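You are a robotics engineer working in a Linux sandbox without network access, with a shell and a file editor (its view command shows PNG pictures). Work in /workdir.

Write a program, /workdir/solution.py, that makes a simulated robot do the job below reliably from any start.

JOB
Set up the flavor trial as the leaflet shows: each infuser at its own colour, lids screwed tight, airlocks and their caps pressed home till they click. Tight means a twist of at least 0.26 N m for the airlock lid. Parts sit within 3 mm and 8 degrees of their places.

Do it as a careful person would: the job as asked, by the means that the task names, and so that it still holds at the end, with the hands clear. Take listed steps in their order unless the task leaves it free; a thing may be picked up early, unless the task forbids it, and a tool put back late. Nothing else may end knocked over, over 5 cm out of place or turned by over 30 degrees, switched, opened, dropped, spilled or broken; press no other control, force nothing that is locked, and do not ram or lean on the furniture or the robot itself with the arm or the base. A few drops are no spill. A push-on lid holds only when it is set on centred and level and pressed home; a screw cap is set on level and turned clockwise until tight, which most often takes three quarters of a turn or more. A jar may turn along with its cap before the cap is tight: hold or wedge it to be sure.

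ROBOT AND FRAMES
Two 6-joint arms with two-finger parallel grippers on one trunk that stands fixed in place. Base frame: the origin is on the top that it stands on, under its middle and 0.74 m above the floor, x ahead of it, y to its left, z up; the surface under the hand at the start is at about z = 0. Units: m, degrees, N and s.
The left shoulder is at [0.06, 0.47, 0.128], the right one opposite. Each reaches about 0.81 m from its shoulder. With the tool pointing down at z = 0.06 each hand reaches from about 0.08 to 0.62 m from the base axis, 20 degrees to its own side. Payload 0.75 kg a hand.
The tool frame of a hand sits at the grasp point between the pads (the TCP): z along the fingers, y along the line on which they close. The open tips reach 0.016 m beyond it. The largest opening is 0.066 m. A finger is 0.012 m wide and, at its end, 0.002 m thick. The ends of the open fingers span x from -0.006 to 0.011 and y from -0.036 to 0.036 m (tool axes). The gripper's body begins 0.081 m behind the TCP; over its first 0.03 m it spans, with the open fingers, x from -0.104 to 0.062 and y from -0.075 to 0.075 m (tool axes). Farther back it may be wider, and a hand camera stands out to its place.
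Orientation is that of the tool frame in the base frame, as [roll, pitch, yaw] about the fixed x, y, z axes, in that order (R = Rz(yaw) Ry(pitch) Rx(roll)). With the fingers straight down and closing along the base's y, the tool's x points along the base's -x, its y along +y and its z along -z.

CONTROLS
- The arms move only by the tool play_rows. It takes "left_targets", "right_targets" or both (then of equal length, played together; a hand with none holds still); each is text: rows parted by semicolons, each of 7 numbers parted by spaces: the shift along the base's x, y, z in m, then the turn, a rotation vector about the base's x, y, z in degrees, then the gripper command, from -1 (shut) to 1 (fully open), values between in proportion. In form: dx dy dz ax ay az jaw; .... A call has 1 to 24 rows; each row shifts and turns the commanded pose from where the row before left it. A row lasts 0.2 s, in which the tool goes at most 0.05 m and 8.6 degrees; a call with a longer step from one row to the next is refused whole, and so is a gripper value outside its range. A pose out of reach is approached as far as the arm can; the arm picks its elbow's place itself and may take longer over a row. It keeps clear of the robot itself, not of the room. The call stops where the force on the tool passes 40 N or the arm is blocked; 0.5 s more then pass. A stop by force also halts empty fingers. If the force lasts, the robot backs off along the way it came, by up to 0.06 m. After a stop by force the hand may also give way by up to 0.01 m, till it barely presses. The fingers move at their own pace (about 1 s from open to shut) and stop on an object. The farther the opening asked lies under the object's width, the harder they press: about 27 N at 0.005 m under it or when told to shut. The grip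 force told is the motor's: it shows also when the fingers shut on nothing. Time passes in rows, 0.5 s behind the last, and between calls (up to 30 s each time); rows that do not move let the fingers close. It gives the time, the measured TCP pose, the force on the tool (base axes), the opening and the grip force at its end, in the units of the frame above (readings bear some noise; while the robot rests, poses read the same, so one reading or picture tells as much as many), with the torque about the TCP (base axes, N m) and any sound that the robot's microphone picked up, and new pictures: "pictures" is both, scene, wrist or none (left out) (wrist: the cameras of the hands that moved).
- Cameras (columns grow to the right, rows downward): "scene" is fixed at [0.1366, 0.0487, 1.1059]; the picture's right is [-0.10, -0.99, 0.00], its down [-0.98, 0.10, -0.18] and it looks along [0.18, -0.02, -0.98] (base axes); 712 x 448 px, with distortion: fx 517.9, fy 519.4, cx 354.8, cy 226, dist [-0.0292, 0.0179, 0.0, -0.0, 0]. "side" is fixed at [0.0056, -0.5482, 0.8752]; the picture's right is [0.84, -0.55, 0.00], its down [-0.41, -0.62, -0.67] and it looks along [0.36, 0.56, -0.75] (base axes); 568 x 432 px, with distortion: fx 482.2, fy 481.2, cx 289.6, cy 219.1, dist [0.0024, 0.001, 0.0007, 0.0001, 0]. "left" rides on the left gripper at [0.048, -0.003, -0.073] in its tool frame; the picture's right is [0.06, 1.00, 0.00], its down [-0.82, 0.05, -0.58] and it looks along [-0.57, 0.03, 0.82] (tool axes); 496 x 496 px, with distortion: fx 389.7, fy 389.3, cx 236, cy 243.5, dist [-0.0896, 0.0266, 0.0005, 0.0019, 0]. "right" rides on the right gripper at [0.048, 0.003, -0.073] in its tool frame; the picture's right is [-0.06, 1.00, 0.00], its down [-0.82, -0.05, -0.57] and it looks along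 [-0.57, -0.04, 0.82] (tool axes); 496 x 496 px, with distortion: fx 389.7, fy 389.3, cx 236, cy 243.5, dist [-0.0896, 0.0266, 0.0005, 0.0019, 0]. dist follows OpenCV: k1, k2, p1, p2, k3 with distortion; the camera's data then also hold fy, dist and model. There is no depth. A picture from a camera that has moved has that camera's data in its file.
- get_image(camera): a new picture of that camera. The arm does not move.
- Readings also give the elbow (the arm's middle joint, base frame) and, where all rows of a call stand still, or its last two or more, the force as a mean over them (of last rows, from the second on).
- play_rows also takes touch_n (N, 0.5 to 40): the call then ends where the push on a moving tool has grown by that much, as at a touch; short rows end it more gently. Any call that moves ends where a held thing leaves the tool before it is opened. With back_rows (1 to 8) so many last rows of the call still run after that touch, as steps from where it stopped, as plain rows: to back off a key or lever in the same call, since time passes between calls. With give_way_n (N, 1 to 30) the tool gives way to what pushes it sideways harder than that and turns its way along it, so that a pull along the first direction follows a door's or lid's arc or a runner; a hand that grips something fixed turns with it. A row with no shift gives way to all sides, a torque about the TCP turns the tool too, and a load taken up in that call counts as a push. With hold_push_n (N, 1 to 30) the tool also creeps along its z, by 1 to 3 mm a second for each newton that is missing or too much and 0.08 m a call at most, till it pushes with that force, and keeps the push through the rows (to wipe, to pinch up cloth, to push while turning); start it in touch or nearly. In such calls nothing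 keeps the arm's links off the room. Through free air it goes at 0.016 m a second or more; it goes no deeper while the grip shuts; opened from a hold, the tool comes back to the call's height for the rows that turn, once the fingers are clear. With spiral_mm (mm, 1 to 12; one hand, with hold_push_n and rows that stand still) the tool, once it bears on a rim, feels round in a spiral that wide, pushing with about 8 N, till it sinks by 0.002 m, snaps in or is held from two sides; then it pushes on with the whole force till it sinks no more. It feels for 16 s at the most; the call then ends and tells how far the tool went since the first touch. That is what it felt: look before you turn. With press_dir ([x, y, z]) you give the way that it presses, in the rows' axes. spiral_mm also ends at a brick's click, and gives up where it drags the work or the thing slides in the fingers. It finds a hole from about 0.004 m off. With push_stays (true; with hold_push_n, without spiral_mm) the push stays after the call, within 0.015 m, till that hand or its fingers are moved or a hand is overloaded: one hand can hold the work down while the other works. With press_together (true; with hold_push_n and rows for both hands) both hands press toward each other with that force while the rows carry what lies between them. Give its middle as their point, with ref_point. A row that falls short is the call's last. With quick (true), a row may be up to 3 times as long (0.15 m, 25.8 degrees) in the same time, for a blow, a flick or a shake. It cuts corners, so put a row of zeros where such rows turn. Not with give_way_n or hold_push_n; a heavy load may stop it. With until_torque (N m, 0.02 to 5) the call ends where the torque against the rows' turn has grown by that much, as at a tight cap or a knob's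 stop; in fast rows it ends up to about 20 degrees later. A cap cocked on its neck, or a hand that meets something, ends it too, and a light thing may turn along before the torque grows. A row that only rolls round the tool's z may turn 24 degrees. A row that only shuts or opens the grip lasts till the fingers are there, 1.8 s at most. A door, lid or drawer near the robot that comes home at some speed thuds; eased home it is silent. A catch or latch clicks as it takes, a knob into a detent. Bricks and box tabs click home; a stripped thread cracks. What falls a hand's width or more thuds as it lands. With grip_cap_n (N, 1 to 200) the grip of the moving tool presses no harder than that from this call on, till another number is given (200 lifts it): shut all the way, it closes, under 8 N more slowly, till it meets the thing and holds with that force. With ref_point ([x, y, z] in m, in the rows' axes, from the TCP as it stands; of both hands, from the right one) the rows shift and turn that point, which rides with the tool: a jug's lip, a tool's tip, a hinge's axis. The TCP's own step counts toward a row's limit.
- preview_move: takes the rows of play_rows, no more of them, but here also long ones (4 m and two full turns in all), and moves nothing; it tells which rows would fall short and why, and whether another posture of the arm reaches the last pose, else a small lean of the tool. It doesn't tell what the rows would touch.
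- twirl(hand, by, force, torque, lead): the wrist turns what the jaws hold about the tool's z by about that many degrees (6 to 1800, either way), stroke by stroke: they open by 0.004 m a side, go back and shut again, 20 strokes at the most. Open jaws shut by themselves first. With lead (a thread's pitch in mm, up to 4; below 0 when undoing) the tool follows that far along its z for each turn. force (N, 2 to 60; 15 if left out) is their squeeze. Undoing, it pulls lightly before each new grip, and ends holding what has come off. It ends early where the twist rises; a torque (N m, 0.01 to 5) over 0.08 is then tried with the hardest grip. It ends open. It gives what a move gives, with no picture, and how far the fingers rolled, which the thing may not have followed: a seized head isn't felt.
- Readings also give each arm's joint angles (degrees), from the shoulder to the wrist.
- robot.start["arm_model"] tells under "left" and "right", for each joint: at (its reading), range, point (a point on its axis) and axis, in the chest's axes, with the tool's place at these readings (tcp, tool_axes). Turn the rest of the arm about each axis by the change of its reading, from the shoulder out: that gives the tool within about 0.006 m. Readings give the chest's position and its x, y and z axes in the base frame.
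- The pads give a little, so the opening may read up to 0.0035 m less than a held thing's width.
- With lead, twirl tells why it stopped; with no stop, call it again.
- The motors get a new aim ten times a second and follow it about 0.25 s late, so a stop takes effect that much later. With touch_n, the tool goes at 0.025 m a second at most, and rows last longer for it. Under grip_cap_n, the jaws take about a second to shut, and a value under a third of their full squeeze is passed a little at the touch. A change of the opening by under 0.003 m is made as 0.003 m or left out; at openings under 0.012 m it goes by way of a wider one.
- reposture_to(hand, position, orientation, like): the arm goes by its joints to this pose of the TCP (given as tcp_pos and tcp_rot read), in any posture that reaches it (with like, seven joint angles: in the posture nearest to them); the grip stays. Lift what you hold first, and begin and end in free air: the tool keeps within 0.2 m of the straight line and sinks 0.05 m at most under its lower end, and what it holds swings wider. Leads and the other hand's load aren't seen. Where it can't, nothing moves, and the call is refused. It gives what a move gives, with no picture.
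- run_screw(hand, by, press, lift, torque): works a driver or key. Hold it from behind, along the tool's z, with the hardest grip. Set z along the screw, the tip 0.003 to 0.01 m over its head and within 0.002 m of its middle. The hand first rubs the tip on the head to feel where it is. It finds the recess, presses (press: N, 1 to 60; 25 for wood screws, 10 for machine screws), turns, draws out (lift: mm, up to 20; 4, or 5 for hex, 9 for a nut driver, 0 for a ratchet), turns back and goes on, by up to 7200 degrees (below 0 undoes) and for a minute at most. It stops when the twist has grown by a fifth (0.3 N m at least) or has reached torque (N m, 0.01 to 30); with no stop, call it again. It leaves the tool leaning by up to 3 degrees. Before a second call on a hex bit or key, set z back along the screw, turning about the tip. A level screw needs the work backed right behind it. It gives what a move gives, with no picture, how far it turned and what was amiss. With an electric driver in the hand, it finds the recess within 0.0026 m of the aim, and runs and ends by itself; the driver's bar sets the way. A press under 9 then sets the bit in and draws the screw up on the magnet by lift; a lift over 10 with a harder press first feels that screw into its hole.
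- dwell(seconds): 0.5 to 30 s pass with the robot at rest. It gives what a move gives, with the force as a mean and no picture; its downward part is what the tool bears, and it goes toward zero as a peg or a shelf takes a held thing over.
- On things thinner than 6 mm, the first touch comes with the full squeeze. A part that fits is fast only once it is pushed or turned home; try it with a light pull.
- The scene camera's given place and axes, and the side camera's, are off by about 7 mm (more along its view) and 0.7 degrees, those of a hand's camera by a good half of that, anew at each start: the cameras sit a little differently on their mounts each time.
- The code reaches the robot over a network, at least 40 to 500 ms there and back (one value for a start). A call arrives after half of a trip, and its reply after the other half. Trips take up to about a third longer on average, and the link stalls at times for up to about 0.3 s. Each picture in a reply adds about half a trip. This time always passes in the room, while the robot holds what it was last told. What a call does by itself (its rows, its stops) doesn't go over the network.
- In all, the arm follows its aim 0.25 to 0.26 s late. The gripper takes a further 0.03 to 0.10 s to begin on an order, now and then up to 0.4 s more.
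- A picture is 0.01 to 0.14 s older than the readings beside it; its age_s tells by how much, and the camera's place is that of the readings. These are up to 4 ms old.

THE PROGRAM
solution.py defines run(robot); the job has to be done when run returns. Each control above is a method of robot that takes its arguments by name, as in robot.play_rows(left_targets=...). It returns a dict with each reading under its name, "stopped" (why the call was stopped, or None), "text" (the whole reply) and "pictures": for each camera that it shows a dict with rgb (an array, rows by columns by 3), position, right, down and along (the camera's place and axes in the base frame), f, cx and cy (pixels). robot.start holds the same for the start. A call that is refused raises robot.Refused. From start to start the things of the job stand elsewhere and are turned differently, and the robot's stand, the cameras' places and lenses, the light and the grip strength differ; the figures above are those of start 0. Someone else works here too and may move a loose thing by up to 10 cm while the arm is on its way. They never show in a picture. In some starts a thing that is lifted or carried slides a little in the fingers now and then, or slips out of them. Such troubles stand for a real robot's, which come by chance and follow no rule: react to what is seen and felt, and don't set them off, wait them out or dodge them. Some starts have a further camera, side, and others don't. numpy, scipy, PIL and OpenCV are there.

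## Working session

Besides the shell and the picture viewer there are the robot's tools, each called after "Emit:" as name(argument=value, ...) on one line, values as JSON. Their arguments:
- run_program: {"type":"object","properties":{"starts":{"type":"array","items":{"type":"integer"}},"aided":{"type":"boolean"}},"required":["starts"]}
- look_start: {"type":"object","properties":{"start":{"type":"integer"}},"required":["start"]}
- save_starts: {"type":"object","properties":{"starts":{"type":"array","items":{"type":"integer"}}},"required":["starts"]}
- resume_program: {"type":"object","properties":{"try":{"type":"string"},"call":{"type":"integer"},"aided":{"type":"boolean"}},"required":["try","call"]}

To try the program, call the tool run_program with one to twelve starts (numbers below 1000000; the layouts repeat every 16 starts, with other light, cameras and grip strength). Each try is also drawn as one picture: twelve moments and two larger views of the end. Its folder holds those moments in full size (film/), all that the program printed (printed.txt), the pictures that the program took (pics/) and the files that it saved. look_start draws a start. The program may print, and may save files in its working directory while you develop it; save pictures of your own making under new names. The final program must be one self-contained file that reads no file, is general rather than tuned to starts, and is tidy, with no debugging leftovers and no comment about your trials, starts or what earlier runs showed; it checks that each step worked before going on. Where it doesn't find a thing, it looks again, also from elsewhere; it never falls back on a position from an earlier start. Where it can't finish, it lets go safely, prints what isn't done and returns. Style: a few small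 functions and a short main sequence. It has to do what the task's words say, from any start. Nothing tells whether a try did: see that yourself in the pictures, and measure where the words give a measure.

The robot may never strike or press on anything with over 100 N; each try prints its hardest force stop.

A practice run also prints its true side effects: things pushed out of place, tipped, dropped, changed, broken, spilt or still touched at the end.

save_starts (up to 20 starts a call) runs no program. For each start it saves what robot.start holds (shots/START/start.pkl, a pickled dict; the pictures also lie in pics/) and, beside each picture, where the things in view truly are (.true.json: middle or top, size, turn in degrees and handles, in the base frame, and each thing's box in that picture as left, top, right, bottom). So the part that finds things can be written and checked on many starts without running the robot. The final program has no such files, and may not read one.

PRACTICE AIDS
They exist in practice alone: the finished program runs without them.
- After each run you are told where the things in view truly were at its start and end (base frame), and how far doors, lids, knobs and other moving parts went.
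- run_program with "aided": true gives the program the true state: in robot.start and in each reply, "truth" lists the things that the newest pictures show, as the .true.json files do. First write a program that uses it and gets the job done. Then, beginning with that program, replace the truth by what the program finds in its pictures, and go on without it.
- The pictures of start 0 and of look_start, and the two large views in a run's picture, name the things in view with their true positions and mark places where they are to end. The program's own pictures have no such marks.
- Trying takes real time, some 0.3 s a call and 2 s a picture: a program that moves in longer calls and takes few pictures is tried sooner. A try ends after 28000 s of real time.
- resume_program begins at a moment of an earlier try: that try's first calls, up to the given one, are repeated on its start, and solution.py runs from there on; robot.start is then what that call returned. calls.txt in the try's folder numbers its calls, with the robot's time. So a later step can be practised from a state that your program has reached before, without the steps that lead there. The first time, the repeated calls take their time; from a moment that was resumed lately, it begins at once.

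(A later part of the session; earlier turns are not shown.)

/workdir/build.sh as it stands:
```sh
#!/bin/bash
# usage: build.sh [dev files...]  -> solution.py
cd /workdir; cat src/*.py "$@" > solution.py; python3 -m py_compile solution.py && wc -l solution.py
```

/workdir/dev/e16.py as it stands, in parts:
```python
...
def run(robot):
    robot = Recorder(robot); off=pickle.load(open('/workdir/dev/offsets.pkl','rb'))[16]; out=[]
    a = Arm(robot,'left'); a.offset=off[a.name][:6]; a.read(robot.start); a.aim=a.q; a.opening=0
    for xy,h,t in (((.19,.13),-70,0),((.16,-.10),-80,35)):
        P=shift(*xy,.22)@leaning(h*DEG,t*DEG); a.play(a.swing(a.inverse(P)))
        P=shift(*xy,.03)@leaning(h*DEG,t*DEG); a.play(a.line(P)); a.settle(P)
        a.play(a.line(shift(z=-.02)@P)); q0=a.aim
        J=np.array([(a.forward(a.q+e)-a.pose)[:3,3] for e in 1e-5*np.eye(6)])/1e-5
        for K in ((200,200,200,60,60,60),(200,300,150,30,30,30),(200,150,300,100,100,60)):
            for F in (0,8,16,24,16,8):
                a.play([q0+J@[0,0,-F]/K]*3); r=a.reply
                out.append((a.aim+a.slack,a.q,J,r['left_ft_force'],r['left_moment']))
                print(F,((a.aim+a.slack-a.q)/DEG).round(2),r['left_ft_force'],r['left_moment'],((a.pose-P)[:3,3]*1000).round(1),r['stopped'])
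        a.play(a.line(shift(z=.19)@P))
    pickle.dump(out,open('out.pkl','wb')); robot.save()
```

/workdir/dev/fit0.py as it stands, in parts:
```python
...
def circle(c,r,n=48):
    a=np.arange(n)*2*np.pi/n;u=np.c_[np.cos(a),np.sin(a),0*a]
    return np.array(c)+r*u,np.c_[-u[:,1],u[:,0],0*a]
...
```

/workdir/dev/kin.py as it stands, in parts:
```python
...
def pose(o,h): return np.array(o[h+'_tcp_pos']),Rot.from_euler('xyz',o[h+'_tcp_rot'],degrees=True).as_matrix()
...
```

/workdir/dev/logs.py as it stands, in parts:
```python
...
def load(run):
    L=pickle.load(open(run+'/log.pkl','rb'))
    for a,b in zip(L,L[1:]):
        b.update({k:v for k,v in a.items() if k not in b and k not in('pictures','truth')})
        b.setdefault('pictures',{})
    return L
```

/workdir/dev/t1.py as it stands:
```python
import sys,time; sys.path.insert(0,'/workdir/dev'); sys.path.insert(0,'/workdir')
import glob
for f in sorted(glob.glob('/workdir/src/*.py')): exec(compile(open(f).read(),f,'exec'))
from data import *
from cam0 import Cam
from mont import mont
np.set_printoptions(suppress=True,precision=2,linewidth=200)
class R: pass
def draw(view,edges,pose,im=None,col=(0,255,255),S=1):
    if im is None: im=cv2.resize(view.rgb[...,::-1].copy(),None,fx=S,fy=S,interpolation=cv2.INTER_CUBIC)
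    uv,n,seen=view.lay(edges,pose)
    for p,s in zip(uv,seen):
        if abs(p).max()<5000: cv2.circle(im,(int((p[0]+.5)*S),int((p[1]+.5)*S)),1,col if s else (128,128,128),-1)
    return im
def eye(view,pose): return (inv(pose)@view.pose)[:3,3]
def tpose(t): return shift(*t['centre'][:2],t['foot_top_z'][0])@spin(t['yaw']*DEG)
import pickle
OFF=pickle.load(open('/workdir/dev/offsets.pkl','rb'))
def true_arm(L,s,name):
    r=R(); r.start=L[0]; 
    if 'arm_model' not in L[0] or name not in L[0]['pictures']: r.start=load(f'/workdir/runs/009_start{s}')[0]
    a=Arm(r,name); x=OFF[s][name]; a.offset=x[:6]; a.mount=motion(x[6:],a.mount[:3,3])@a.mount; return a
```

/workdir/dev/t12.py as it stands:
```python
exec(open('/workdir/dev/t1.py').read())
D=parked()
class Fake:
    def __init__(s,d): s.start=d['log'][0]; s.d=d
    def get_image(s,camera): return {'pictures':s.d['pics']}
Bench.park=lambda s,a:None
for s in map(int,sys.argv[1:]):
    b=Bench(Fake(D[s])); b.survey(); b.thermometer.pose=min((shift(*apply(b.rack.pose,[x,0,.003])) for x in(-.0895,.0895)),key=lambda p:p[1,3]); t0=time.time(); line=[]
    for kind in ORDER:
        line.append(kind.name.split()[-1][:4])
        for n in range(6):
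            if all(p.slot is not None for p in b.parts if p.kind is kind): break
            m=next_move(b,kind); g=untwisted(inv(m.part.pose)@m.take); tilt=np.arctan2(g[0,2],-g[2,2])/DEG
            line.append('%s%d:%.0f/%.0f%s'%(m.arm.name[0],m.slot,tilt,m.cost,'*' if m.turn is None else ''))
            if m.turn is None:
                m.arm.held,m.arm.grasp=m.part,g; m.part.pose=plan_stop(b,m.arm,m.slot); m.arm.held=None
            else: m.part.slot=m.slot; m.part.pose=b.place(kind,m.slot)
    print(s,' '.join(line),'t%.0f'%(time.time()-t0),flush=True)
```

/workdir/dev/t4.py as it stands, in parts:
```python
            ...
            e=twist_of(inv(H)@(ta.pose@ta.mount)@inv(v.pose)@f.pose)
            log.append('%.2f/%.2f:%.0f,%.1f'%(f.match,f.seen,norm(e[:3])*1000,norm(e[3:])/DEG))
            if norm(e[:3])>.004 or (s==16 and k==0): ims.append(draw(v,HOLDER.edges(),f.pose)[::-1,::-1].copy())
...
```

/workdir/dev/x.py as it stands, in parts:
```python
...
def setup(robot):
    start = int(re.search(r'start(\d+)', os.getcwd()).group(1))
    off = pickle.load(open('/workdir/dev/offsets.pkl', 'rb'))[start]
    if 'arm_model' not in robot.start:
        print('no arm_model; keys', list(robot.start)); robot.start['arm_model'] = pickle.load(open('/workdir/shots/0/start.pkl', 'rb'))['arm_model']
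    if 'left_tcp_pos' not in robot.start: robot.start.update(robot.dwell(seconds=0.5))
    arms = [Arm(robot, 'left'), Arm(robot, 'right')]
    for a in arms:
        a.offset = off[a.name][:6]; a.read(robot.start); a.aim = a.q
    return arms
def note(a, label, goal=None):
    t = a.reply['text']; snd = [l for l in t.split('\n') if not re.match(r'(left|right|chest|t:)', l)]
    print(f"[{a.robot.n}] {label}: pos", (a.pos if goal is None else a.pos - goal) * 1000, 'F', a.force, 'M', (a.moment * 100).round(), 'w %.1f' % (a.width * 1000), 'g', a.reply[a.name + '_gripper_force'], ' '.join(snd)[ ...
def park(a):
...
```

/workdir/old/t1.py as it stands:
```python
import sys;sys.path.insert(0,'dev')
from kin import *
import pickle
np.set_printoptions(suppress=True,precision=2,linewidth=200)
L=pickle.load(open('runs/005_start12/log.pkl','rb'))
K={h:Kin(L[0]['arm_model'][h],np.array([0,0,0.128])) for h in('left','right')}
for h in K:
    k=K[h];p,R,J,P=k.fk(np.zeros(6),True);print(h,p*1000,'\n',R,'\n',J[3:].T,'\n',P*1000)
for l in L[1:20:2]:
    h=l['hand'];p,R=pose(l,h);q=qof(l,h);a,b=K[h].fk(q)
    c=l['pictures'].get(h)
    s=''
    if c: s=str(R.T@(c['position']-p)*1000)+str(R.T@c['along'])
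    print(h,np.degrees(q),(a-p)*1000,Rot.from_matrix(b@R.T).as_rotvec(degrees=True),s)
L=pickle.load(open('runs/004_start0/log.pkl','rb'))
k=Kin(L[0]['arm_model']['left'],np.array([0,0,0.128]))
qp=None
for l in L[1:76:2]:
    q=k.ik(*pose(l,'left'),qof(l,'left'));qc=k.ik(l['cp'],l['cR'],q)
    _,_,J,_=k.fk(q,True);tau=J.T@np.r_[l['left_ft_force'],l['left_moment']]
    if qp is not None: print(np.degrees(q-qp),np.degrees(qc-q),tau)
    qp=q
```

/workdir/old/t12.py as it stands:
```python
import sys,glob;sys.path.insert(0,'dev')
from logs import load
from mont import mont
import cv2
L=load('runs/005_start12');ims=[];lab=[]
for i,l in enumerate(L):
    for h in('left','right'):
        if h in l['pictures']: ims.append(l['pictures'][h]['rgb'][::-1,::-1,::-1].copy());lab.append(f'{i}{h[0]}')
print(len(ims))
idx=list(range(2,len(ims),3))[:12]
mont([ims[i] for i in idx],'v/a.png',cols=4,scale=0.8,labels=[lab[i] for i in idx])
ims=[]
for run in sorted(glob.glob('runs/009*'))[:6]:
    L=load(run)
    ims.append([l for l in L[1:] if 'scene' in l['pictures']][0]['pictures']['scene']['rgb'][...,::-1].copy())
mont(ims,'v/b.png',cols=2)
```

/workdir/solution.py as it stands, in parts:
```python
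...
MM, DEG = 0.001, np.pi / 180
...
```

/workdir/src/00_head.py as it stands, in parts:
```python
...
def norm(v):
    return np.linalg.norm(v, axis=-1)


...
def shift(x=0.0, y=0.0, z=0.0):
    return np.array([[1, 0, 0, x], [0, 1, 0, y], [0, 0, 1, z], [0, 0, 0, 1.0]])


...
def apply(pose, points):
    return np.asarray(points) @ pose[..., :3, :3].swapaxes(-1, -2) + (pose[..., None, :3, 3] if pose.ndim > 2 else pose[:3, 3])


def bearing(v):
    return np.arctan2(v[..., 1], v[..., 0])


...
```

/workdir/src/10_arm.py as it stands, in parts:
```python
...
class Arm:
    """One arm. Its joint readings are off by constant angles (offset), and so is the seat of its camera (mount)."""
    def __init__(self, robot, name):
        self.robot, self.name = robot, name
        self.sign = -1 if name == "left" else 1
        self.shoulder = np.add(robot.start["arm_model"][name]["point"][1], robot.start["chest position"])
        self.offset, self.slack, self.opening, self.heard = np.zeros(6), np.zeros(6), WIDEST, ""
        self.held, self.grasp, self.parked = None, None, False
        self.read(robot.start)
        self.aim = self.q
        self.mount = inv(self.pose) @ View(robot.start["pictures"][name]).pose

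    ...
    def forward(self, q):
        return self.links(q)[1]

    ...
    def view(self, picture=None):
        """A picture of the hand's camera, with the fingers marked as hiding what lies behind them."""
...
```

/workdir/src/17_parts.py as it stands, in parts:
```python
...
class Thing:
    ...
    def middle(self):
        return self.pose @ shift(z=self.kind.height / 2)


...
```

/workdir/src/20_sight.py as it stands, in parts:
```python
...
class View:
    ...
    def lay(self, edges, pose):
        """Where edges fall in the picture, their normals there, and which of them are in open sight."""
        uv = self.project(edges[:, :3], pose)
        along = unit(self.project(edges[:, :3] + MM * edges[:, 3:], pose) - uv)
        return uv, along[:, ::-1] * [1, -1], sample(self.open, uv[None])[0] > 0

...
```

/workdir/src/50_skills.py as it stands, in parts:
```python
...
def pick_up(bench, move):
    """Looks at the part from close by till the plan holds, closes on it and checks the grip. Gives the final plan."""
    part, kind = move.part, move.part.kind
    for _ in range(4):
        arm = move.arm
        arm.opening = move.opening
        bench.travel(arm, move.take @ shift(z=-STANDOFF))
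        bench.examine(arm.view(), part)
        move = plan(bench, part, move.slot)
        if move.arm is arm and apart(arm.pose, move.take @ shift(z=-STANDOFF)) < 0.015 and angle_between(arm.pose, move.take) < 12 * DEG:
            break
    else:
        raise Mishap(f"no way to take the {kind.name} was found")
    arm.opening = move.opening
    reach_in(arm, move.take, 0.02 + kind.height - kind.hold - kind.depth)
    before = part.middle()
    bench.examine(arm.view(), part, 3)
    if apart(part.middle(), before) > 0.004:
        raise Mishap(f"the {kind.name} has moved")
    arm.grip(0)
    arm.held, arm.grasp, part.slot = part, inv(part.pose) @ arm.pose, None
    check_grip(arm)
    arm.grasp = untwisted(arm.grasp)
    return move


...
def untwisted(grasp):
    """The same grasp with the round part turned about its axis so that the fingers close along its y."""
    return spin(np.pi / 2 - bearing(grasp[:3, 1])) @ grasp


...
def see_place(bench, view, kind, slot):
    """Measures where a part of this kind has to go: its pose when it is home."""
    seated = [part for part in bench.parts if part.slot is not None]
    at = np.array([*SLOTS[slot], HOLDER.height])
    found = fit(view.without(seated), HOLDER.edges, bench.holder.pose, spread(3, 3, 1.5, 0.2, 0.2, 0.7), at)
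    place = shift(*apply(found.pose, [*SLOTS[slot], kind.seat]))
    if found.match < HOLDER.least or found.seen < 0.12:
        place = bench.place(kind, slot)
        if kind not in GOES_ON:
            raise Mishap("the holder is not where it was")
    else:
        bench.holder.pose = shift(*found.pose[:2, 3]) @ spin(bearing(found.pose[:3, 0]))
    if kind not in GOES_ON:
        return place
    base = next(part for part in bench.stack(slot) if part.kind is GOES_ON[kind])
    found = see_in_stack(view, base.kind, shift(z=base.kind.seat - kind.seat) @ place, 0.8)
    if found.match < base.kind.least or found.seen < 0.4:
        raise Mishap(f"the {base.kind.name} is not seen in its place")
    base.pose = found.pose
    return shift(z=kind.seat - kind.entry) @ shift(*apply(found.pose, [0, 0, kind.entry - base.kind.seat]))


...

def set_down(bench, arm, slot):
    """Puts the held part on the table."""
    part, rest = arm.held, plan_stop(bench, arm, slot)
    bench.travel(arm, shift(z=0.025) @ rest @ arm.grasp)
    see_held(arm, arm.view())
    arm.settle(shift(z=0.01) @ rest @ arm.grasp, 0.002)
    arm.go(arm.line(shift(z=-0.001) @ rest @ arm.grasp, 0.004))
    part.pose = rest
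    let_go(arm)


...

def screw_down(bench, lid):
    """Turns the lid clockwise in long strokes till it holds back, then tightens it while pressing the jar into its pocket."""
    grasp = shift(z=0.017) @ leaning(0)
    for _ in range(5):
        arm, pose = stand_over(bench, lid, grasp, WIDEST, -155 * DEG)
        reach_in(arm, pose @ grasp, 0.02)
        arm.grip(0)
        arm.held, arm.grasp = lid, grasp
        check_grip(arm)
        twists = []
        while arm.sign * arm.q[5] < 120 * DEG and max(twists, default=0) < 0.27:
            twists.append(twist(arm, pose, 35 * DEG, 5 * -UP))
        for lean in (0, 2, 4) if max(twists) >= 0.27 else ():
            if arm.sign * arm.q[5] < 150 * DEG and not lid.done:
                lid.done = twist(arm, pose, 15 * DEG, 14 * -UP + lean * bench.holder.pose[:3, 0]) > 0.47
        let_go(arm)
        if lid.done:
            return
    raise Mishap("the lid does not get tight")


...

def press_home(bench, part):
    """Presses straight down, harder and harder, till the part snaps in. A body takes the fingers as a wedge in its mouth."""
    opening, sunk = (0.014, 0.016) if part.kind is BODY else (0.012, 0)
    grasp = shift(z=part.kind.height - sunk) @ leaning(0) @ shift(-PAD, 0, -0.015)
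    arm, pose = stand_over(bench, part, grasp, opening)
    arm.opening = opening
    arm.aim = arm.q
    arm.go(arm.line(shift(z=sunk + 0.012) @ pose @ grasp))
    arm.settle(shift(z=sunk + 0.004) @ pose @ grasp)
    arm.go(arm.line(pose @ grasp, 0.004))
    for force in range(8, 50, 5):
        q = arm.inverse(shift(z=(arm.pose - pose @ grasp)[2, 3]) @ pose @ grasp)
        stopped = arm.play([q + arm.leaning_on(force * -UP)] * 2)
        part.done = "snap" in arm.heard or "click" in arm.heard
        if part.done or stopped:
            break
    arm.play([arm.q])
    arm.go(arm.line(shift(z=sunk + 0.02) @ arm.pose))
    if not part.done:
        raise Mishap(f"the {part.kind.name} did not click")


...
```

```bash
cd /workdir; df -h . | tail -1; (python3 dev/t12.py 17 18 19 20 21 22 23 24 25 26 27 28 29 30 31 > v/plans.txt 2>&1 &) ; cat > dev/log.py <<'E'


# ======================= dev layer (never in the final program)
import pickle as _pk, os as _os, time as _time, traceback as _tb, json as _json, sys as _sys
np.set_printoptions(suppress=True, precision=1, linewidth=220)
class _D: n = 0; truth = []; fits = []; ov = {}; robot = None; t = 0; bench = None; log = None
_CFG = _json.load(open('/workdir/dev/cfg.json'))
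def say(*a):
    if _D.log is None: _D.log = open('dev.txt', 'w')
    print('[%d]' % _D.n, *a, file=_D.log, flush=True)
class Recorder:
    def __init__(s, robot): s._r = robot; s.start = robot.start; s.Refused = robot.Refused
    def __getattr__(s, name):
        f = getattr(s._r, name)
        def g(**kw):
            o = f(**kw); _D.n += 1; _D.t = o.get('t', _D.t)
            if o.get('truth'): _D.truth = o['truth']
            for p in (o.get('pictures') or {}).values(): p['n'] = _D.n
            h = [l for l in o['text'].splitlines() if l.startswith('heard')]
            if h: say('   HEARD', h)
            if o.get('stopped'): say('   STOPPED', o['stopped'][:150])
            return o
        return g
def _true(name, at):
    T = [t for t in _D.truth if name.split()[-1] in t['name'] and ('holder' in name) == ('holder' in t['name'])]
    return min(T, key=lambda t: norm(np.array(t['centre']) - at), default=None)
_fit = fit
def fit(view, edges_for, pose, sigma, pivot=np.zeros(3), draws=4000):
    f = _fit(view, edges_for, pose, sigma, pivot, draws); kind = getattr(edges_for, '__self__', None); n = view.picture.get('n', 0); who = _sys._getframe(1).f_code.co_name
    if who in ('refit', 'see_in_stack', '<genexpr>'): who = _sys._getframe(2).f_code.co_name
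    if n not in _D.ov: _D.ov = {n: view.rgb[..., ::-1].copy()}; _os.makedirs('ov', exist_ok=True); _pk.dump(dict(view.picture, rgb=cv2.imencode('.png', view.rgb)[1]), open('ov/%04d.pic' % n, 'wb'))
    uv, _, seen = view.lay(edges_for((inv(f.pose) @ view.pose)[:3, 3]), f.pose); im = _D.ov[n]
    for p, s in zip(uv, seen):
        if abs(p).max() < 5000: cv2.circle(im, (int(round(p[0])), int(round(p[1]))), 1, ((0, 255, 0) if f.match > getattr(kind, 'least', .3) else (0, 0, 255)) if s else (128, 128, 128), -1)
    cv2.imwrite('ov/%04d.jpg' % n, im[::-1, ::-1] if im.shape[0] == im.shape[1] else im)
    txt = ''; t = None
    if kind is not None:
        c = apply(f.pose, [0, 0, kind.height / 2]); t = _true(kind.name, c)
        txt = 'moved %s' % ((c - apply(pose, [0, 0, kind.height / 2])) * 1000) + (' tilt %.1f' % (np.arccos(min(f.pose[2, 2], 1)) / DEG))
        if t and norm(c - t['centre']) < .05: txt += ' | err %s tilt %s' % ((c - t['centre']) * 1000, t['tilt'])
    _D.fits.append(dict(n=n, who=who, kind=getattr(kind, 'name', None), cam=view.pose, open=cv2.imencode('.png', view.open)[1], prior=pose, sigma=sigma, pivot=pivot, pose=f.pose, match=f.match, truth=t))
    say('  fit', who, getattr(kind, 'name', 'fingers').split()[-1], '%.2f/%.2f' % (f.match, f.seen), txt)
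    return f
def _wrap(name, before=None, after=None):
    f = globals()[name]
    def g(*a, **k):
        if before: say(name, before(*a, **k))
        r = f(*a, **k)
        if after: say(name, '->', after(r, *a, **k))
        return r
    globals()[name] = g
    for k in FASTENINGS:
        if FASTENINGS[k] is f: FASTENINGS[k] = g
def _mv(m):
    if m.arm is None: return 'none'
    g = untwisted(inv(m.part.pose) @ m.take)
    return '%s %s slot %s tilt %.0f head %.0f open %.0f cost %.1f turn %s at %s' % (m.part.kind.name, m.arm.name, m.slot, np.arctan2(g[0, 2], -g[2, 2]) / DEG, bearing(-m.take[:3, 0]) / DEG, m.opening * 1000, m.cost, None if m.turn is None else round(m.turn / DEG), m.part.middle()[:3, 3] * 1000)
def _st(a): r = a.reply; return 'F %s Mz %.2f w %.1f g %.0f' % (np.array(r[a.name + '_ft_force']), r[a.name + '_moment'][2], a.width * 1000, r[a.name + '_gripper_force'])
_wrap('pick_up', lambda b, m: _mv(m), lambda r, b, m: _mv(r) + ' ' + _st(r.arm) + ' grasp off %s' % ((inv(r.arm.grasp) @ shift(z=r.part.kind.hold))[:3, 3] * 1000))
_wrap('reach_in', None, lambda r, a, p, u: '%s %s' % ((inv(p) @ a.pose)[:3, 3] * 1000, _st(a)))
_wrap('lower', None, lambda r, a, s, k: '%s %s' % (r, ' '.join(_D.trace[-12:])))
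_wrap('twist', None, lambda r, a, c, an, f: 'q6 %.0f off %s z %.1f %s' % (a.sign * a.q[5] / DEG, (a.pose - c)[:2, 3] * 1000, a.pose[2, 3] * 1000, _st(a)))
for _n in ('screw_down', 'press_home'): _wrap(_n, lambda b, p: '%s slot %s' % (p.kind.name, p.slot))
_wrap('set_down', lambda b, a, s: a.held.kind.name)
_play = Arm.play; _D.trace = []
def _play2(s, path):
    r = _play(s, path); who = _sys._getframe(1).f_code.co_name; who2 = _sys._getframe(2).f_code.co_name if who == 'go' else who
    e = (s.pose - s.forward(path[-1]))[:3, 3] * 1000
    if who2 == 'settle' and _sys._getframe(3).f_code.co_name == 'lower': _D.trace.append('s(%.1f,%.1f,%.1f)' % tuple(e))
    if who2 == 'lower':
        if len(path) and not _D.trace or _sys._getframe(2).f_locals.get('end') is None: _D.trace = []
        else: _D.trace.append('%.0f(%.1f,%.1f,%.1f|%.0f)' % (_sys._getframe(2).f_locals['height'] * 1000, *e, s.reply[s.name + '_ft_force'][2]))
    if who2 == 'press_home': L = _sys._getframe(2 if who == 'go' else 1).f_locals; say('   press', L.get('force'), (s.pose - L['pose'] @ L['grasp'])[:3, 3] * 1000, _st(s))
    return r
Arm.play = _play2
def _dump(bench):
    rs = bench.robot; bench.robot = None
    for a in bench.arms: a.robot = None
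    keep = [a.reply for a in bench.arms]
    for a in bench.arms: a.reply = {k: v for k, v in a.reply.items() if k != 'pictures'}
    st = dict(arms=[dict(vars(a)) for a in bench.arms], bench={k: v for k, v in vars(bench).items() if k not in ('arms', 'parts', 'holder', 'rack', 'thermometer', 'misses')},
              things=[{k: v for k, v in vars(t).items() if k != 'kind'} for t in [bench.holder, bench.rack, *bench.parts]])
    st['bench']['clutter'] = bench.clutter.astype(np.float16)
    _os.makedirs('st', exist_ok=True); _pk.dump(st, open('st/%d.pkl' % _D.n, 'wb'))
    bench.robot = rs
    for a, r in zip(bench.arms, keep): a.robot = rs; a.reply = r
_advance = advance
def advance(bench, kind):
    _dump(bench); say('=== advance', kind.name, 't %.0f' % _D.t)
    if kind.name == _CFG.get('stop_at'): raise KeyboardInterrupt
    try: _advance(bench, kind)
    except Mishap as m:
        say('!!! MISHAP', m); raise
_prepare = prepare
def prepare(bench):
    _D.bench = bench
    if bench.robot.start.get('t', 0) < 1 : return _prepare(bench)
    run_dir, _D.n = _CFG['resume']; st = _pk.load(open('/workdir/runs/%s/st/%d.pkl' % (run_dir, _D.n), 'rb'))
    for a, d in zip(bench.arms, st['arms']): vars(a).update(d, robot=bench.robot)
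    vars(bench).update(st['bench'], robot=bench.robot); bench.clutter = bench.clutter.astype(np.float32)
    for t, d in zip([bench.holder, bench.rack, *bench.parts], st['things']): vars(t).update(d)
_init = Arm.__init__
def _init2(s, robot, name):
    if robot.start.get('t', 0) >= 1 or 'arm_model' not in robot.start:
        class R: start = _pk.load(open('/workdir/shots/0/start.pkl', 'rb'))
        _init(s, R, name); s.robot = robot
    else: _init(s, robot, name)
Arm.__init__ = _init2
_run = run
def run(robot):
    t0 = _time.time()
    try: _run(Recorder(robot))
    except KeyboardInterrupt: pass
    except Exception: say(_tb.format_exc()); print(_tb.format_exc()[-900:])
    finally:
        _pk.dump(_D.fits, open('fits.pkl', 'wb')); say('END t %.0f real %.0f' % (_D.t, _time.time() - t0))
E
echo '{"stop_at":"airlock body"}' > dev/cfg.json; ls shots/0; ./build.sh dev/log.py; sleep 240; cat v/plans.txt
```

```text
/dev/vda        252G  2.1G   80G   3% /
pics
start.pkl
1293 solution.py
17 jar l1:0/1 l0:0/0 l2:-24/3 infu l0:0/0 l1:12/2 l2:24/3 lid r2:0/1 r1:12/2 r0:24/3 body r2:-55/4 l0:-55/4 r1:-70/18 bell r2:0/0 r1:12/3 r0:36/5 cap l0:0/0 r2:0/0 l1:12/2 ther r3:-12/2 t15
18 jar l1:0/1 l0:0/0 r2:-12/2 infu l0:0/0 l1:0/2 l2:24/3 lid r2:0/0 r1:12/2 r0:24/4 body l0:-42/2 r1:-55/5 r2:-55/5 bell r2:0/1 r1:24/3 r0:-12/18* l0:0/0 cap l0:0/0 r2:0/1 l1:12/2 ther r3:12/2 t19
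19 jar l2:0/0 l1:12/2 l0:-24/3 infu l2:0/0 l1:12/2 l0:24/3 lid r1:0/0 r0:-12/2 r2:12/3 body l2:-42/2 l1:-70/10* l1:-42/2 r0:-70/12 bell r0:0/0 r1:-24/3 r2:24/5 cap r0:0/0 l2:0/1 r1:-12/2 ther l3:-36/5 t34
20 jar l1:0/0 l0:0/0 r2:0/1 infu l1:0/1 l0:0/1 l2:12/3 lid r2:12/2 r1:24/3 l0:36/5 body l1:-70/5 l0:-90/11 l2:-70/55 bell l1:-24/3 l0:12/2 r2:12/3 cap l0:0/1 l1:12/2 r2:12/2 ther r3:-24/3 t16
21 jar l1:0/0 l0:0/0 l2:-12/2 infu l0:0/0 l1:-12/2 l2:12/3 lid r2:0/1 r1:12/3 r0:36/5 body l0:-42/2 r2:-55/3 r1:-55/16 bell r2:12/2 r1:-36/5 r0:46/8 cap l0:0/1 l1:12/2 r2:12/2 ther r3:12/2 t19
22 jar l0:0/0 l1:0/2 l2:-24/3 infu l0:0/0 l1:12/2 l2:24/3 lid r2:0/0 l1:-24/3 r0:36/5 body r2:-55/3 l0:-55/4 l1:-70/6 bell r2:12/2 r1:24/3 l0:-24/3 cap l0:0/1 l1:12/3 r2:-12/3 ther r3:12/2 t18
23 jar l1:0/0 l0:0/1 l2:-24/3 infu l0:0/0 l1:-12/2 l2:24/3 lid r2:0/0 r1:12/2 r0:36/5 body l1:-42/3 l0:-42/3 l2:70/28 bell l0:12/2 r2:12/2 r1:24/3 cap l0:0/0 l1:12/2 r2:12/2 ther r3:12/2 t13
24 jar l1:0/1 l0:0/0 l2:-12/3 infu l1:0/0 l0:0/0 l2:24/3 lid r2:0/0 r1:12/2 l0:-36/5 body l1:-70/9 l0:-90/9 l2:-70/10 bell l1:12/2 l0:12/2 r2:12/2 cap l0:0/1 l1:12/2 r2:0/2 ther r3:12/2 t15
25 jar l1:0/0 l0:0/0 l2:-12/3 infu l1:0/0 l0:0/0 l2:24/3 lid r2:0/0 r1:12/2 r0:24/3 body l0:-42/2 r1:-55/6 r2:-70/5 bell r2:0/0 r1:12/3 r0:36/5 cap l0:0/1 r2:0/1 l1:12/2 ther r3:0/2 t15
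```

```bash
cd /workdir; wc -l src/* dev/log.py
```

```text
   87 src/00_head.py
  152 src/10_arm.py
   41 src/15_shapes.py
   97 src/17_parts.py
  112 src/20_sight.py
   89 src/30_survey.py
  134 src/33_bench.py
   70 src/35_calib.py
  120 src/45_plan.py
  221 src/50_skills.py
   54 src/90_main.py
  116 dev/log.py
 1293 total
```

Emit:
run_program(starts=[16], aided=true)

```text
start 16: the program ran to its end; ended at 952 s after 521 calls; force stops 0; side effects: none; picture: runs/028_start16/film.png
truly, at the start (base frame, m): jar holder middle [0.33, 0.04, 0.017], turned -90.0 degrees; trial jar middle [0.13, 0.026, 0.048], turned -160.0 degrees; ginger infuser middle [0.456, 0.291, 0.024], turned 6.0 degrees; airlock bell middle [0.479, -0.149, 0.019], turned 88.0 degrees; trial jar middle [0.384, 0.421, 0.048], turned -169.0 degrees; berry infuser middle [0.279, 0.444, 0.024], turned 23.0 degrees; airlock bell middle [0.524, -0.013, 0.019], turned 76.0 degrees; trial jar middle [0.489, 0.406, 0.048], turned -41.0 degrees; mint infuser middle [0.343, 0.323, 0.024], turned -74.0 degrees; airlock bell middle [0.092, -0.085, 0.019], turned 157.0 degrees; stick thermometer middle [0.455, -0.05, 0.067], turned -90.0 degrees; airlock lid middle [0.232, -0.248, 0.011], turned 132.0 degrees; airlock body middle [0.407, 0.162, 0.018], turned -157.0 degrees; airlock cap middle [0.235, 0.197, 0.006], turned 169.0 degrees; airlock lid middle [0.337, -0.193, 0.011], turned -29.0 degrees; airlock body middle [0.484, 0.2, 0.018], turned 142.0 degrees
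truly, at the end (base frame, m): jar holder middle [0.329, 0.04, 0.017], turned -90.0 degrees; trial jar middle [0.333, -0.035, 0.057], turned 58.0 degrees; ginger infuser middle [0.409, 0.107, 0.027], turned -171.0 degrees; airlock bell middle [0.479, -0.149, 0.019], turned 88.0 degrees; trial jar middle [0.408, 0.137, 0.027], turned 3.0 degrees; berry infuser middle [0.326, 0.026, 0.087], turned 9.0 degrees; airlock bell middle [0.524, -0.013, 0.019], turned 76.0 degrees; trial jar middle [0.33, 0.045, 0.069], turned -36.0 degrees; mint infuser middle [0.333, -0.037, 0.084], turned 150.0 degrees; airlock bell middle [0.092, -0.085, 0.019], turned 157.0 degrees; stick thermometer middle [0.455, -0.05, 0.067], turned -92.0 degrees; airlock lid middle [0.333, -0.038, 0.105], turned 0.0 degrees; airlock body middle [0.496, 0.187, 0.018], turned -45.0 degrees; airlock cap middle [0.235, 0.197, 0.006], turned 169.0 degrees; airlock lid middle [0.323, 0.01, 0.104], turned 42.0 degrees; airlock body middle [0.551, 0.192, 0.018], turned -41.0 degrees
Trying again: the lid did not stay in its place
Trying again: the lid is not where it was
Trying again: the lid is not where it was
Trying again: the infuser is not seen in its place
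Trying again: the lid did not stay in its place
Trying again: the lid is not where it was
Trying again: the lid is not where it was
Trying again: the lid is not where it was
Trying again: the lid is not where it was
Trying again: the lid is not where it was
Trying again: the lid is not where it was
Trying again: the lid is not where it was
Not done: lid, lid, airlock cap, airlock cap, airlock cap, airlock body, airlock body, airlock body, airlock bell, airlock bell, airlock bell, thermometer
```

```bash
cd /workdir; tail -6 v/plans.txt; wc -l runs/028_start16/dev.txt; grep -v "fit refine" runs/028_start16/dev.txt | cut -c1-210 | head -90
```

```text
26 jar l0:0/0 l1:12/2 l2:-12/2 infu l1:0/0 l0:0/0 l2:12/2 lid r2:12/2 r1:24/4 r0:0/7* l0:-12/2 body l0:-55/3 r2:-90/9 l1:-70/121 bell l0:-12/2 r2:24/3 r1:36/5 cap l1:0/2 l0:0/1 l2:24/3 ther r3:-24/4 t20
27 jar l1:0/0 l0:0/0 r2:0/0 infu l0:0/0 l1:-12/2 l2:24/3 lid r2:0/0 r1:0/2 l0:-24/3 body l0:-42/2 r2:-42/3 r1:-70/35* r1:-42/3 bell r2:0/0 r1:-24/3 l0:-36/6 cap r2:0/0 l0:0/1 l1:12/2 ther r3:0/1 t24
28 jar l1:0/0 l0:-12/2 l2:-24/3 infu l1:0/1 l0:0/0 l2:24/3 lid r2:0/0 r1:12/2 l0:-24/3 body r2:-42/2 l1:-55/3 l0:-42/3 bell r1:12/3 r2:-12/2 l0:-36/5 cap r2:0/1 l1:12/2 l0:-12/2 ther r3:12/2 t15
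29 jar l1:0/1 r2:0/0 l0:0/2 infu l1:12/2 l0:0/2 l2:24/3 lid r2:0/0 r1:12/2 r0:36/5 body l0:-42/3 l1:-42/10 r2:-90/12 bell r2:12/2 r1:24/3 l0:-36/6 cap l0:0/1 l1:12/2 r2:0/2 ther r3:12/2 t14
30 jar l1:0/0 l2:0/2 l0:-12/2 infu l1:0/0 l0:0/0 l2:12/2 lid r2:12/2 r1:24/3 r0:0/8* l0:0/0 body l1:-55/4 l0:-70/5 r2:-55/14 bell r2:12/3 r1:36/5 l0:-36/5 cap l1:0/0 l0:0/1 r2:12/3 ther r3:-24/3 t19
31 jar l1:0/0 l0:0/0 l2:-24/3 infu l1:0/1 l0:0/0 l2:24/3 lid r1:0/1 r2:0/0 r0:24/3 body l0:-55/4 l2:-70/8 l1:-42/17 bell r2:0/1 r1:12/2 l0:46/8 cap r2:0/0 l0:0/1 r1:-24/3 ther r3:0/1 t20
219 runs/028_start16/dev.txt
[3]   fit survey holder 0.63/1.00 moved [ 2.4 -1.1  0. ] tilt 0.0 | err [-3.6  0.9  0. ] tilt 0
[3]   fit survey rack 0.60/1.00 moved [-1.9 -0.6 -0. ] tilt 0.0
[6]   fit calibrate fingers 0.76/1.00 
[6]   fit calibrate holder 0.72/0.86 moved [ 4.2 -5.1  3. ] tilt 1.3 | err [ 0.6 -4.3  3. ] tilt 0
[9]   fit calibrate holder 0.70/1.00 moved [-0.7 -0.6 -3. ] tilt 0.1 | err [-4.2 -5.1 -3. ] tilt 0
[12]   fit calibrate holder 0.75/0.50 moved [1.3 0.5 0.6] tilt 0.3 | err [-4.2 -2.5  0.6] tilt 0
[15]   fit calibrate holder 0.73/0.83 moved [0.4 1.3 0.6] tilt 0.2 | err [-4.8 -2.3  0.6] tilt 0
[18]   fit calibrate holder 0.71/0.72 moved [-0.6  0.2 -1. ] tilt 0.2 | err [-5.5 -3.6 -1. ] tilt 0
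[21]   fit calibrate holder 0.72/0.71 moved [ 0.3  0.7 -0.1] tilt 0.2 | err [-5.2 -2.6 -0.1] tilt 0
[24]   fit calibrate holder 0.70/0.81 moved [-2.  -0.8  0.2] tilt 0.3 | err [-7.4 -4.   0.2] tilt 0
[30]   fit calibrate fingers 0.84/1.00 
[30]   fit calibrate holder 0.74/0.89 moved [10.4 -0.1 -0.1] tilt 2.3 | err [ 4.5 -2.9 -0.1] tilt 0
[33]   fit calibrate holder 0.71/1.00 moved [-0.8 -0.8  0.6] tilt 1.0 | err [-3.2 -1.5  0.6] tilt 0
[36]   fit calibrate holder 0.73/0.47 moved [ 1.6 -3.  -1. ] tilt 0.5 | err [ 0.3 -3.1 -1. ] tilt 0
[39]   fit calibrate holder 0.73/0.85 moved [ 0.4 -1.2  0. ] tilt 0.2 | err [ 0.1 -0.5  0. ] tilt 0
[42]   fit calibrate holder 0.72/0.70 moved [-0.9  0.9 -0.7] tilt 0.2 | err [-1.4  1.5 -0.7] tilt 0
[45]   fit calibrate holder 0.73/0.57 moved [ 0.1 -0.2  0.5] tilt 0.2 | err [-0.5  0.3  0.5] tilt 0
[48]   fit calibrate holder 0.73/0.82 moved [-0.2 -1.1 -0.5] tilt 0.3 | err [-0.8 -0.5 -0.5] tilt 0
[51]   fit survey rack 0.60/1.00 moved [-0.8 -2.3 -0. ] tilt 0.0
[55]   fit find_thermometer thermometer 0.52/1.00 moved [-0.5 -0.9  0.3] tilt 0.5 | err [0.2 1.3 0.2] tilt 0
[55]   fit find_thermometer thermometer -0.02/1.00 moved [ 1.   2.3 -0. ] tilt 0.1
[55] === advance jar t 123
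[55] pick_up jar left slot 1 tilt 0 head -50 open 66 cost 0.7 turn 310 at [492.  408.   47.8]
[58]   fit examine jar 0.63/1.00 moved [-5.7  1.1  1.2] tilt 0.3 | err [-2.7  3.1  1. ] tilt 0
[62] reach_in -> [ 0.5 -1.5 -0.4] F [0.8 0.2 4. ] Mz -0.07 w 66.1 g 0
[63]   fit examine jar 0.58/0.97 moved [-0.5  0.4  0.6] tilt 0.2 | err [-3.2  3.5  1.6] tilt 0
[64] pick_up -> jar left slot 1 tilt 0 head -50 open 66 cost 0.2 turn 310 at [485.8 409.5  49.6] F [4.6 0.6 7.8] Mz -0.01 w 51.6 g 30 grasp off [3.  1.5 3.2]
[67]   fit see_held jar 0.56/0.78 moved [-1.1 -0.9 -1.4] tilt 1.2 | err [-0.5  2.1 -0.4] tilt 0
[67]   fit see_place holder 0.64/0.22 moved [ 0.2  0.7 -0.2] tilt 0.0 | err [-0.3  1.5 -0.1] tilt 0
[79] lower -> True s(-2.0,-0.2,0.2) s(0.8,-0.0,3.6) s(0.8,-0.6,4.9) s(-0.6,0.4,-0.3) 34(-2.3,-0.3,0.3|3) 29(-1.4,0.1,0.9|4) 25(-0.6,0.5,0.6|3) 20(-0.5,0.2,0.8|2) 15(-0.8,0.4,0.6|3) 11(-0.7,0.5,0.6|3) 6(-0.8,0.9
[83]   fit check_seat jar 0.65/1.00 moved [-0.5 -0.2 -2.4] tilt 0.2 | err [ 0.2  1.4 -0.7] tilt 0
[83] === advance jar t 159
[83] pick_up jar left slot 0 tilt 0 head -50 open 66 cost 0.3 turn 310 at [388.  424.   47.8]
[86]   fit examine jar 0.62/1.00 moved [-7.2 -1.2  0.8] tilt 0.4 | err [-3.2  1.8  0.6] tilt 0
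[90] reach_in -> [ 0.7 -2.1  2. ] F [ 2.  -0.2  4.7] Mz -0.12 w 65.5 g 0
[91]   fit examine jar 0.57/0.96 moved [-0.3  0.3  0.8] tilt 0.3 | err [-3.5  2.1  1.4] tilt 0
[92] pick_up -> jar left slot 0 tilt 0 head -50 open 66 cost 0.1 turn 310 at [380.5 423.1  49.4] F [ 3.7 -0.7  4.8] Mz -0.05 w 52.2 g 31 grasp off [ 2.   3.9 -0.1]
[95]   fit see_held jar 0.48/0.78 moved [-0.6 -2.9 -1.1] tilt 2.4 | err [ 1.2  1.2 -0.2] tilt 0
[95]   fit see_place holder 0.62/0.22 moved [ 0.7 -0.2  0. ] tilt 0.0 | err [0.4 1.2 0. ] tilt 0
[103] lower -> False s(0.8,-0.5,1.2) s(-0.7,0.2,1.3) s(0.9,-0.2,0.5) s(0.4,0.1,-0.4) 34(-0.7,0.4,-0.4|3) 29(0.7,-0.7,2.6|10) 25(2.8,-2.1,6.4|12)
[106]   fit see_held jar 0.52/0.80 moved [-3.4  1.1 -0.9] tilt 7.4 | err [-0.7  1.3 -1.5] tilt 7
[106]   fit see_place holder 0.67/0.13 moved [0.3 0.  0. ] tilt 0.0 | err [0.7 1.3 0. ] tilt 0
[117] lower -> True s(-0.4,0.7,1.8) s(1.3,-0.1,1.0) s(0.3,-0.4,0.6) 34(-0.0,-0.3,-0.3|3) 29(-0.7,0.5,-0.3|4) 25(-0.5,0.3,0.2|3) 20(-0.3,-0.1,-0.2|3) 15(-0.5,0.0,-0.6|3) 11(-0.6,0.1,-0.4|3) 6(-0.8,-0.0,1.0|7)
[121]   fit check_seat jar 0.58/1.00 moved [-1.7  0.4 -1.7] tilt 0.7 | err [-1.4  2.1  0.1] tilt 0
[121] === advance jar t 206
[121] pick_up jar right slot 2 tilt 0 head -40 open 66 cost 1.3 turn 320 at [130.   28.   47.8]
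[127]   fit examine jar 0.74/1.00 moved [ 0.6 -3.9 -1.1] tilt 0.3 | err [ 0.6 -1.9 -1.3] tilt 0
[131] reach_in -> [-0.2 -1.5  0.1] F [1.6 2.3 2.8] Mz 0.07 w 66.1 g 0
[132]   fit examine jar 0.64/0.97 moved [ 0.7 -0.5  0.5] tilt 0.4 | err [ 1.3 -2.4 -0.9] tilt 0
[133] pick_up -> jar right slot 2 tilt 0 head -40 open 66 cost 0.4 turn 320 at [131.3  23.6  47.1] F [1.3 4.6 5.8] Mz 0.11 w 52.2 g 31 grasp off [2.2 1.8 2.9]
[136]   fit see_held jar 0.54/0.79 moved [-0.9 -1.2  0. ] tilt 0.4 | err [ 1.2 -0.6  1.8] tilt 1
[136]   fit see_place holder 0.61/0.16 moved [0.8 0.4 0.1] tilt 0.1 | err [ 0.7 -0.  -0.1] tilt 0
[148] lower -> True s(-0.7,-1.6,-1.9) s(0.6,0.4,-0.8) s(0.1,-0.2,-2.6) s(0.5,0.4,1.1) 34(-0.3,0.8,2.8|2) 29(-0.5,0.5,2.0|2) 25(-0.6,0.4,1.7|2) 20(-0.9,0.4,2.2|4) 15(-0.6,0.5,1.4|2) 11(-0.8,0.1,1.6|2) 6(-0.8,0.4
[152]   fit check_seat jar 0.70/1.00 moved [-0.9  0.6 -2.5] tilt 0.5 | err [ 1.9  0.4 -0.9] tilt 0
[152] === advance infuser t 254
[152] pick_up infuser left slot 1 tilt 0 head 40 open 64 cost 1.1 turn 40 at [284.  452.   23.5]
[157]   fit examine infuser 0.75/1.00 moved [-8.8 -5.8  2. ] tilt 0.1 | err [-3.8  2.2  1.5] tilt 0
[160] reach_in -> [1.3 0.4 0.5] F [1.  0.4 4. ] Mz -0.01 w 66.1 g 0
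[161]   fit examine infuser 0.70/1.00 moved [-0.   0.2 -0.3] tilt 0.2 | err [-3.8  2.4  1.2] tilt 0
[162] pick_up -> infuser left slot 1 tilt 0 head 40 open 64 cost 0.4 turn 40 at [275.2 446.4  25.2] F [ 1.7 -0.2  5.8] Mz -0.05 w 47.0 g 31 grasp off [ 0.8 -0.6  7.3]
[166]   fit see_held infuser 0.64/0.87 moved [-0.5  0.1 -0.3] tilt 0.6 | err [0.7 0.8 0.1] tilt 1
[166]   fit see_place holder 0.78/0.10 moved [-0.8  1.5  0. ] tilt 0.0 | err [-0.1  1.5  0. ] tilt 0
[166]   fit see_place jar 0.59/0.75 moved [-1.   0.9 -0.2] tilt 0.8 | err [ 0.7  1.  -0.5] tilt 0
[179] lower -> True s(-3.7,-1.5,4.0) s(1.2,0.8,0.3) s(-0.2,-0.1,0.6) 104(-0.5,0.2,1.8|3) 99(-0.9,0.5,-0.6|4) 95(-0.7,0.6,0.5|4) 90(-0.8,0.2,0.7|3) 86(-0.9,-0.0,0.6|4) 81(-0.8,0.5,0.9|3) 77(-1.1,0.3,0.9|4) 72(-1
[183]   fit check_seat infuser 0.61/1.00 moved [-0.1  1.  -1.9] tilt 0.7 | err [ 0.1  1.4 -0.2] tilt 0
[183] === advance infuser t 300
[183] pick_up infuser left slot 0 tilt 0 head 40 open 64 cost 0.4 turn 40 at [460.  294.   23.5]
[186]   fit examine infuser 0.70/1.00 moved [-5.7  0.4  1.9] tilt 0.2 | err [-1.7  3.4  1.4] tilt 0
[191] reach_in -> [ 0.3  1.4 -0.6] F [ 1.7 -0.3  3.6] Mz -0.05 w 63.8 g 0
[192]   fit examine infuser 0.73/1.00 moved [-0.1  0.5  0.2] tilt 0.3 | err [-1.8  3.9  1.7] tilt 0
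[193] pick_up -> infuser left slot 0 tilt 0 head 40 open 64 cost 0.3 turn 40 at [454.2 294.9  25.7] F [-0.7  1.3  4.1] Mz -0.08 w 44.7 g 31 grasp off [ 2.  -1.1  8.2]
[196]   fit see_held infuser 0.65/0.87 moved [-0.8  0.8 -0. ] tilt 0.4 | err [-1.   1.1  1.2] tilt 1
[196]   fit see_place holder 0.71/0.11 moved [-0.6  1.6 -0.4] tilt 0.0 | err [ 0.2  1.6 -0.4] tilt 0
[196]   fit see_place jar 0.67/0.72 moved [-1.   1.3 -0.2] tilt 1.0 | err [-0.4  1.7 -0.5] tilt 0
[208] lower -> True s(-0.6,-0.7,1.8) s(0.3,-0.5,0.1) 104(0.2,-0.3,-0.8|3) 99(-0.0,-0.3,-0.5|3) 95(-0.1,-0.1,-0.3|4) 90(-0.1,-0.4,-0.3|4) 86(0.2,-0.6,-0.3|5) 81(-0.3,-0.2,-0.4|3) 77(0.0,-0.6,-0.5|4) 72(-0.2,-0.1
[212]   fit check_seat infuser 0.64/1.00 moved [ 0.2  0.9 -1.7] tilt 0.4 | err [-0.8  2.1  0.1] tilt 0
[212] === advance infuser t 337
[212] pick_up infuser left slot 2 tilt 12 head -30 open 64 cost 2.4 turn 300 at [348.  328.   23.5]
[215]   fit examine infuser 0.71/1.00 moved [-7.4 -3.   2.1] tilt 0.1 | err [-2.4  2.   1.6] tilt 0
[219] reach_in -> [ 1.7 -0.6 -0. ] F [ 1.8 -0.5  4.3] Mz 0.05 w 63.8 g 0
[220]   fit examine infuser 0.68/1.00 moved [-0.2 -0.1 -0.1] tilt 0.2 | err [-2.6  1.9  1.6] tilt 0
[221] pick_up -> infuser left slot 2 tilt 12 head -30 open 64 cost 1.6 turn 330 at [340.4 324.9  25.6] F [-1.9  2.4  3.3] Mz 0.00 w 45.2 g 29 grasp off [0.8 1.2 8. ]
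[224]   fit see_held infuser 0.61/0.83 moved [-0.1 -1.6 -0.3] tilt 0.5 | err [-0.8  0.7  0.8] tilt 0
[224]   fit see_place holder 0.71/0.16 moved [-1.   1.2 -0.3] tilt 0.0 | err [-0.2  1.2 -0.3] tilt 0
[224]   fit see_place jar 0.52/0.65 moved [-0.3  0.2 -0.2] tilt 0.5 | err [ 1.1  1.1 -0.8] tilt 0
[238] lower -> True s(0.5,-1.9,-1.8) s(0.4,-0.6,-0.8) s(-0.3,-1.1,-0.2) 104(-0.1,-1.6,0.3|5) 99(-0.6,-1.6,1.9|4) 95(-0.4,-1.0,1.6|1) 90(-0.6,-1.0,1.0|3) 86(-0.6,-1.1,1.6|3) 81(-0.8,-0.6,0.8|3) 77(-0.9,-0.5,1.0|
[242]   fit check_seat infuser 0.58/1.00 moved [ 0.  -0.2 -1.4] tilt 0.9 | err [-0.2  2.   0. ] tilt 0
[242] === advance lid t 377
[242] pick_up lid right slot 2 tilt 0 head -50 open 66 cost 1.7 turn 150 at [ 232. -248.   11.]
[248]   fit examine lid 0.73/1.00 moved [ 3.6 -2.1  0. ] tilt 0.0 | err [ 3.6 -2.1  0. ] tilt 0
```

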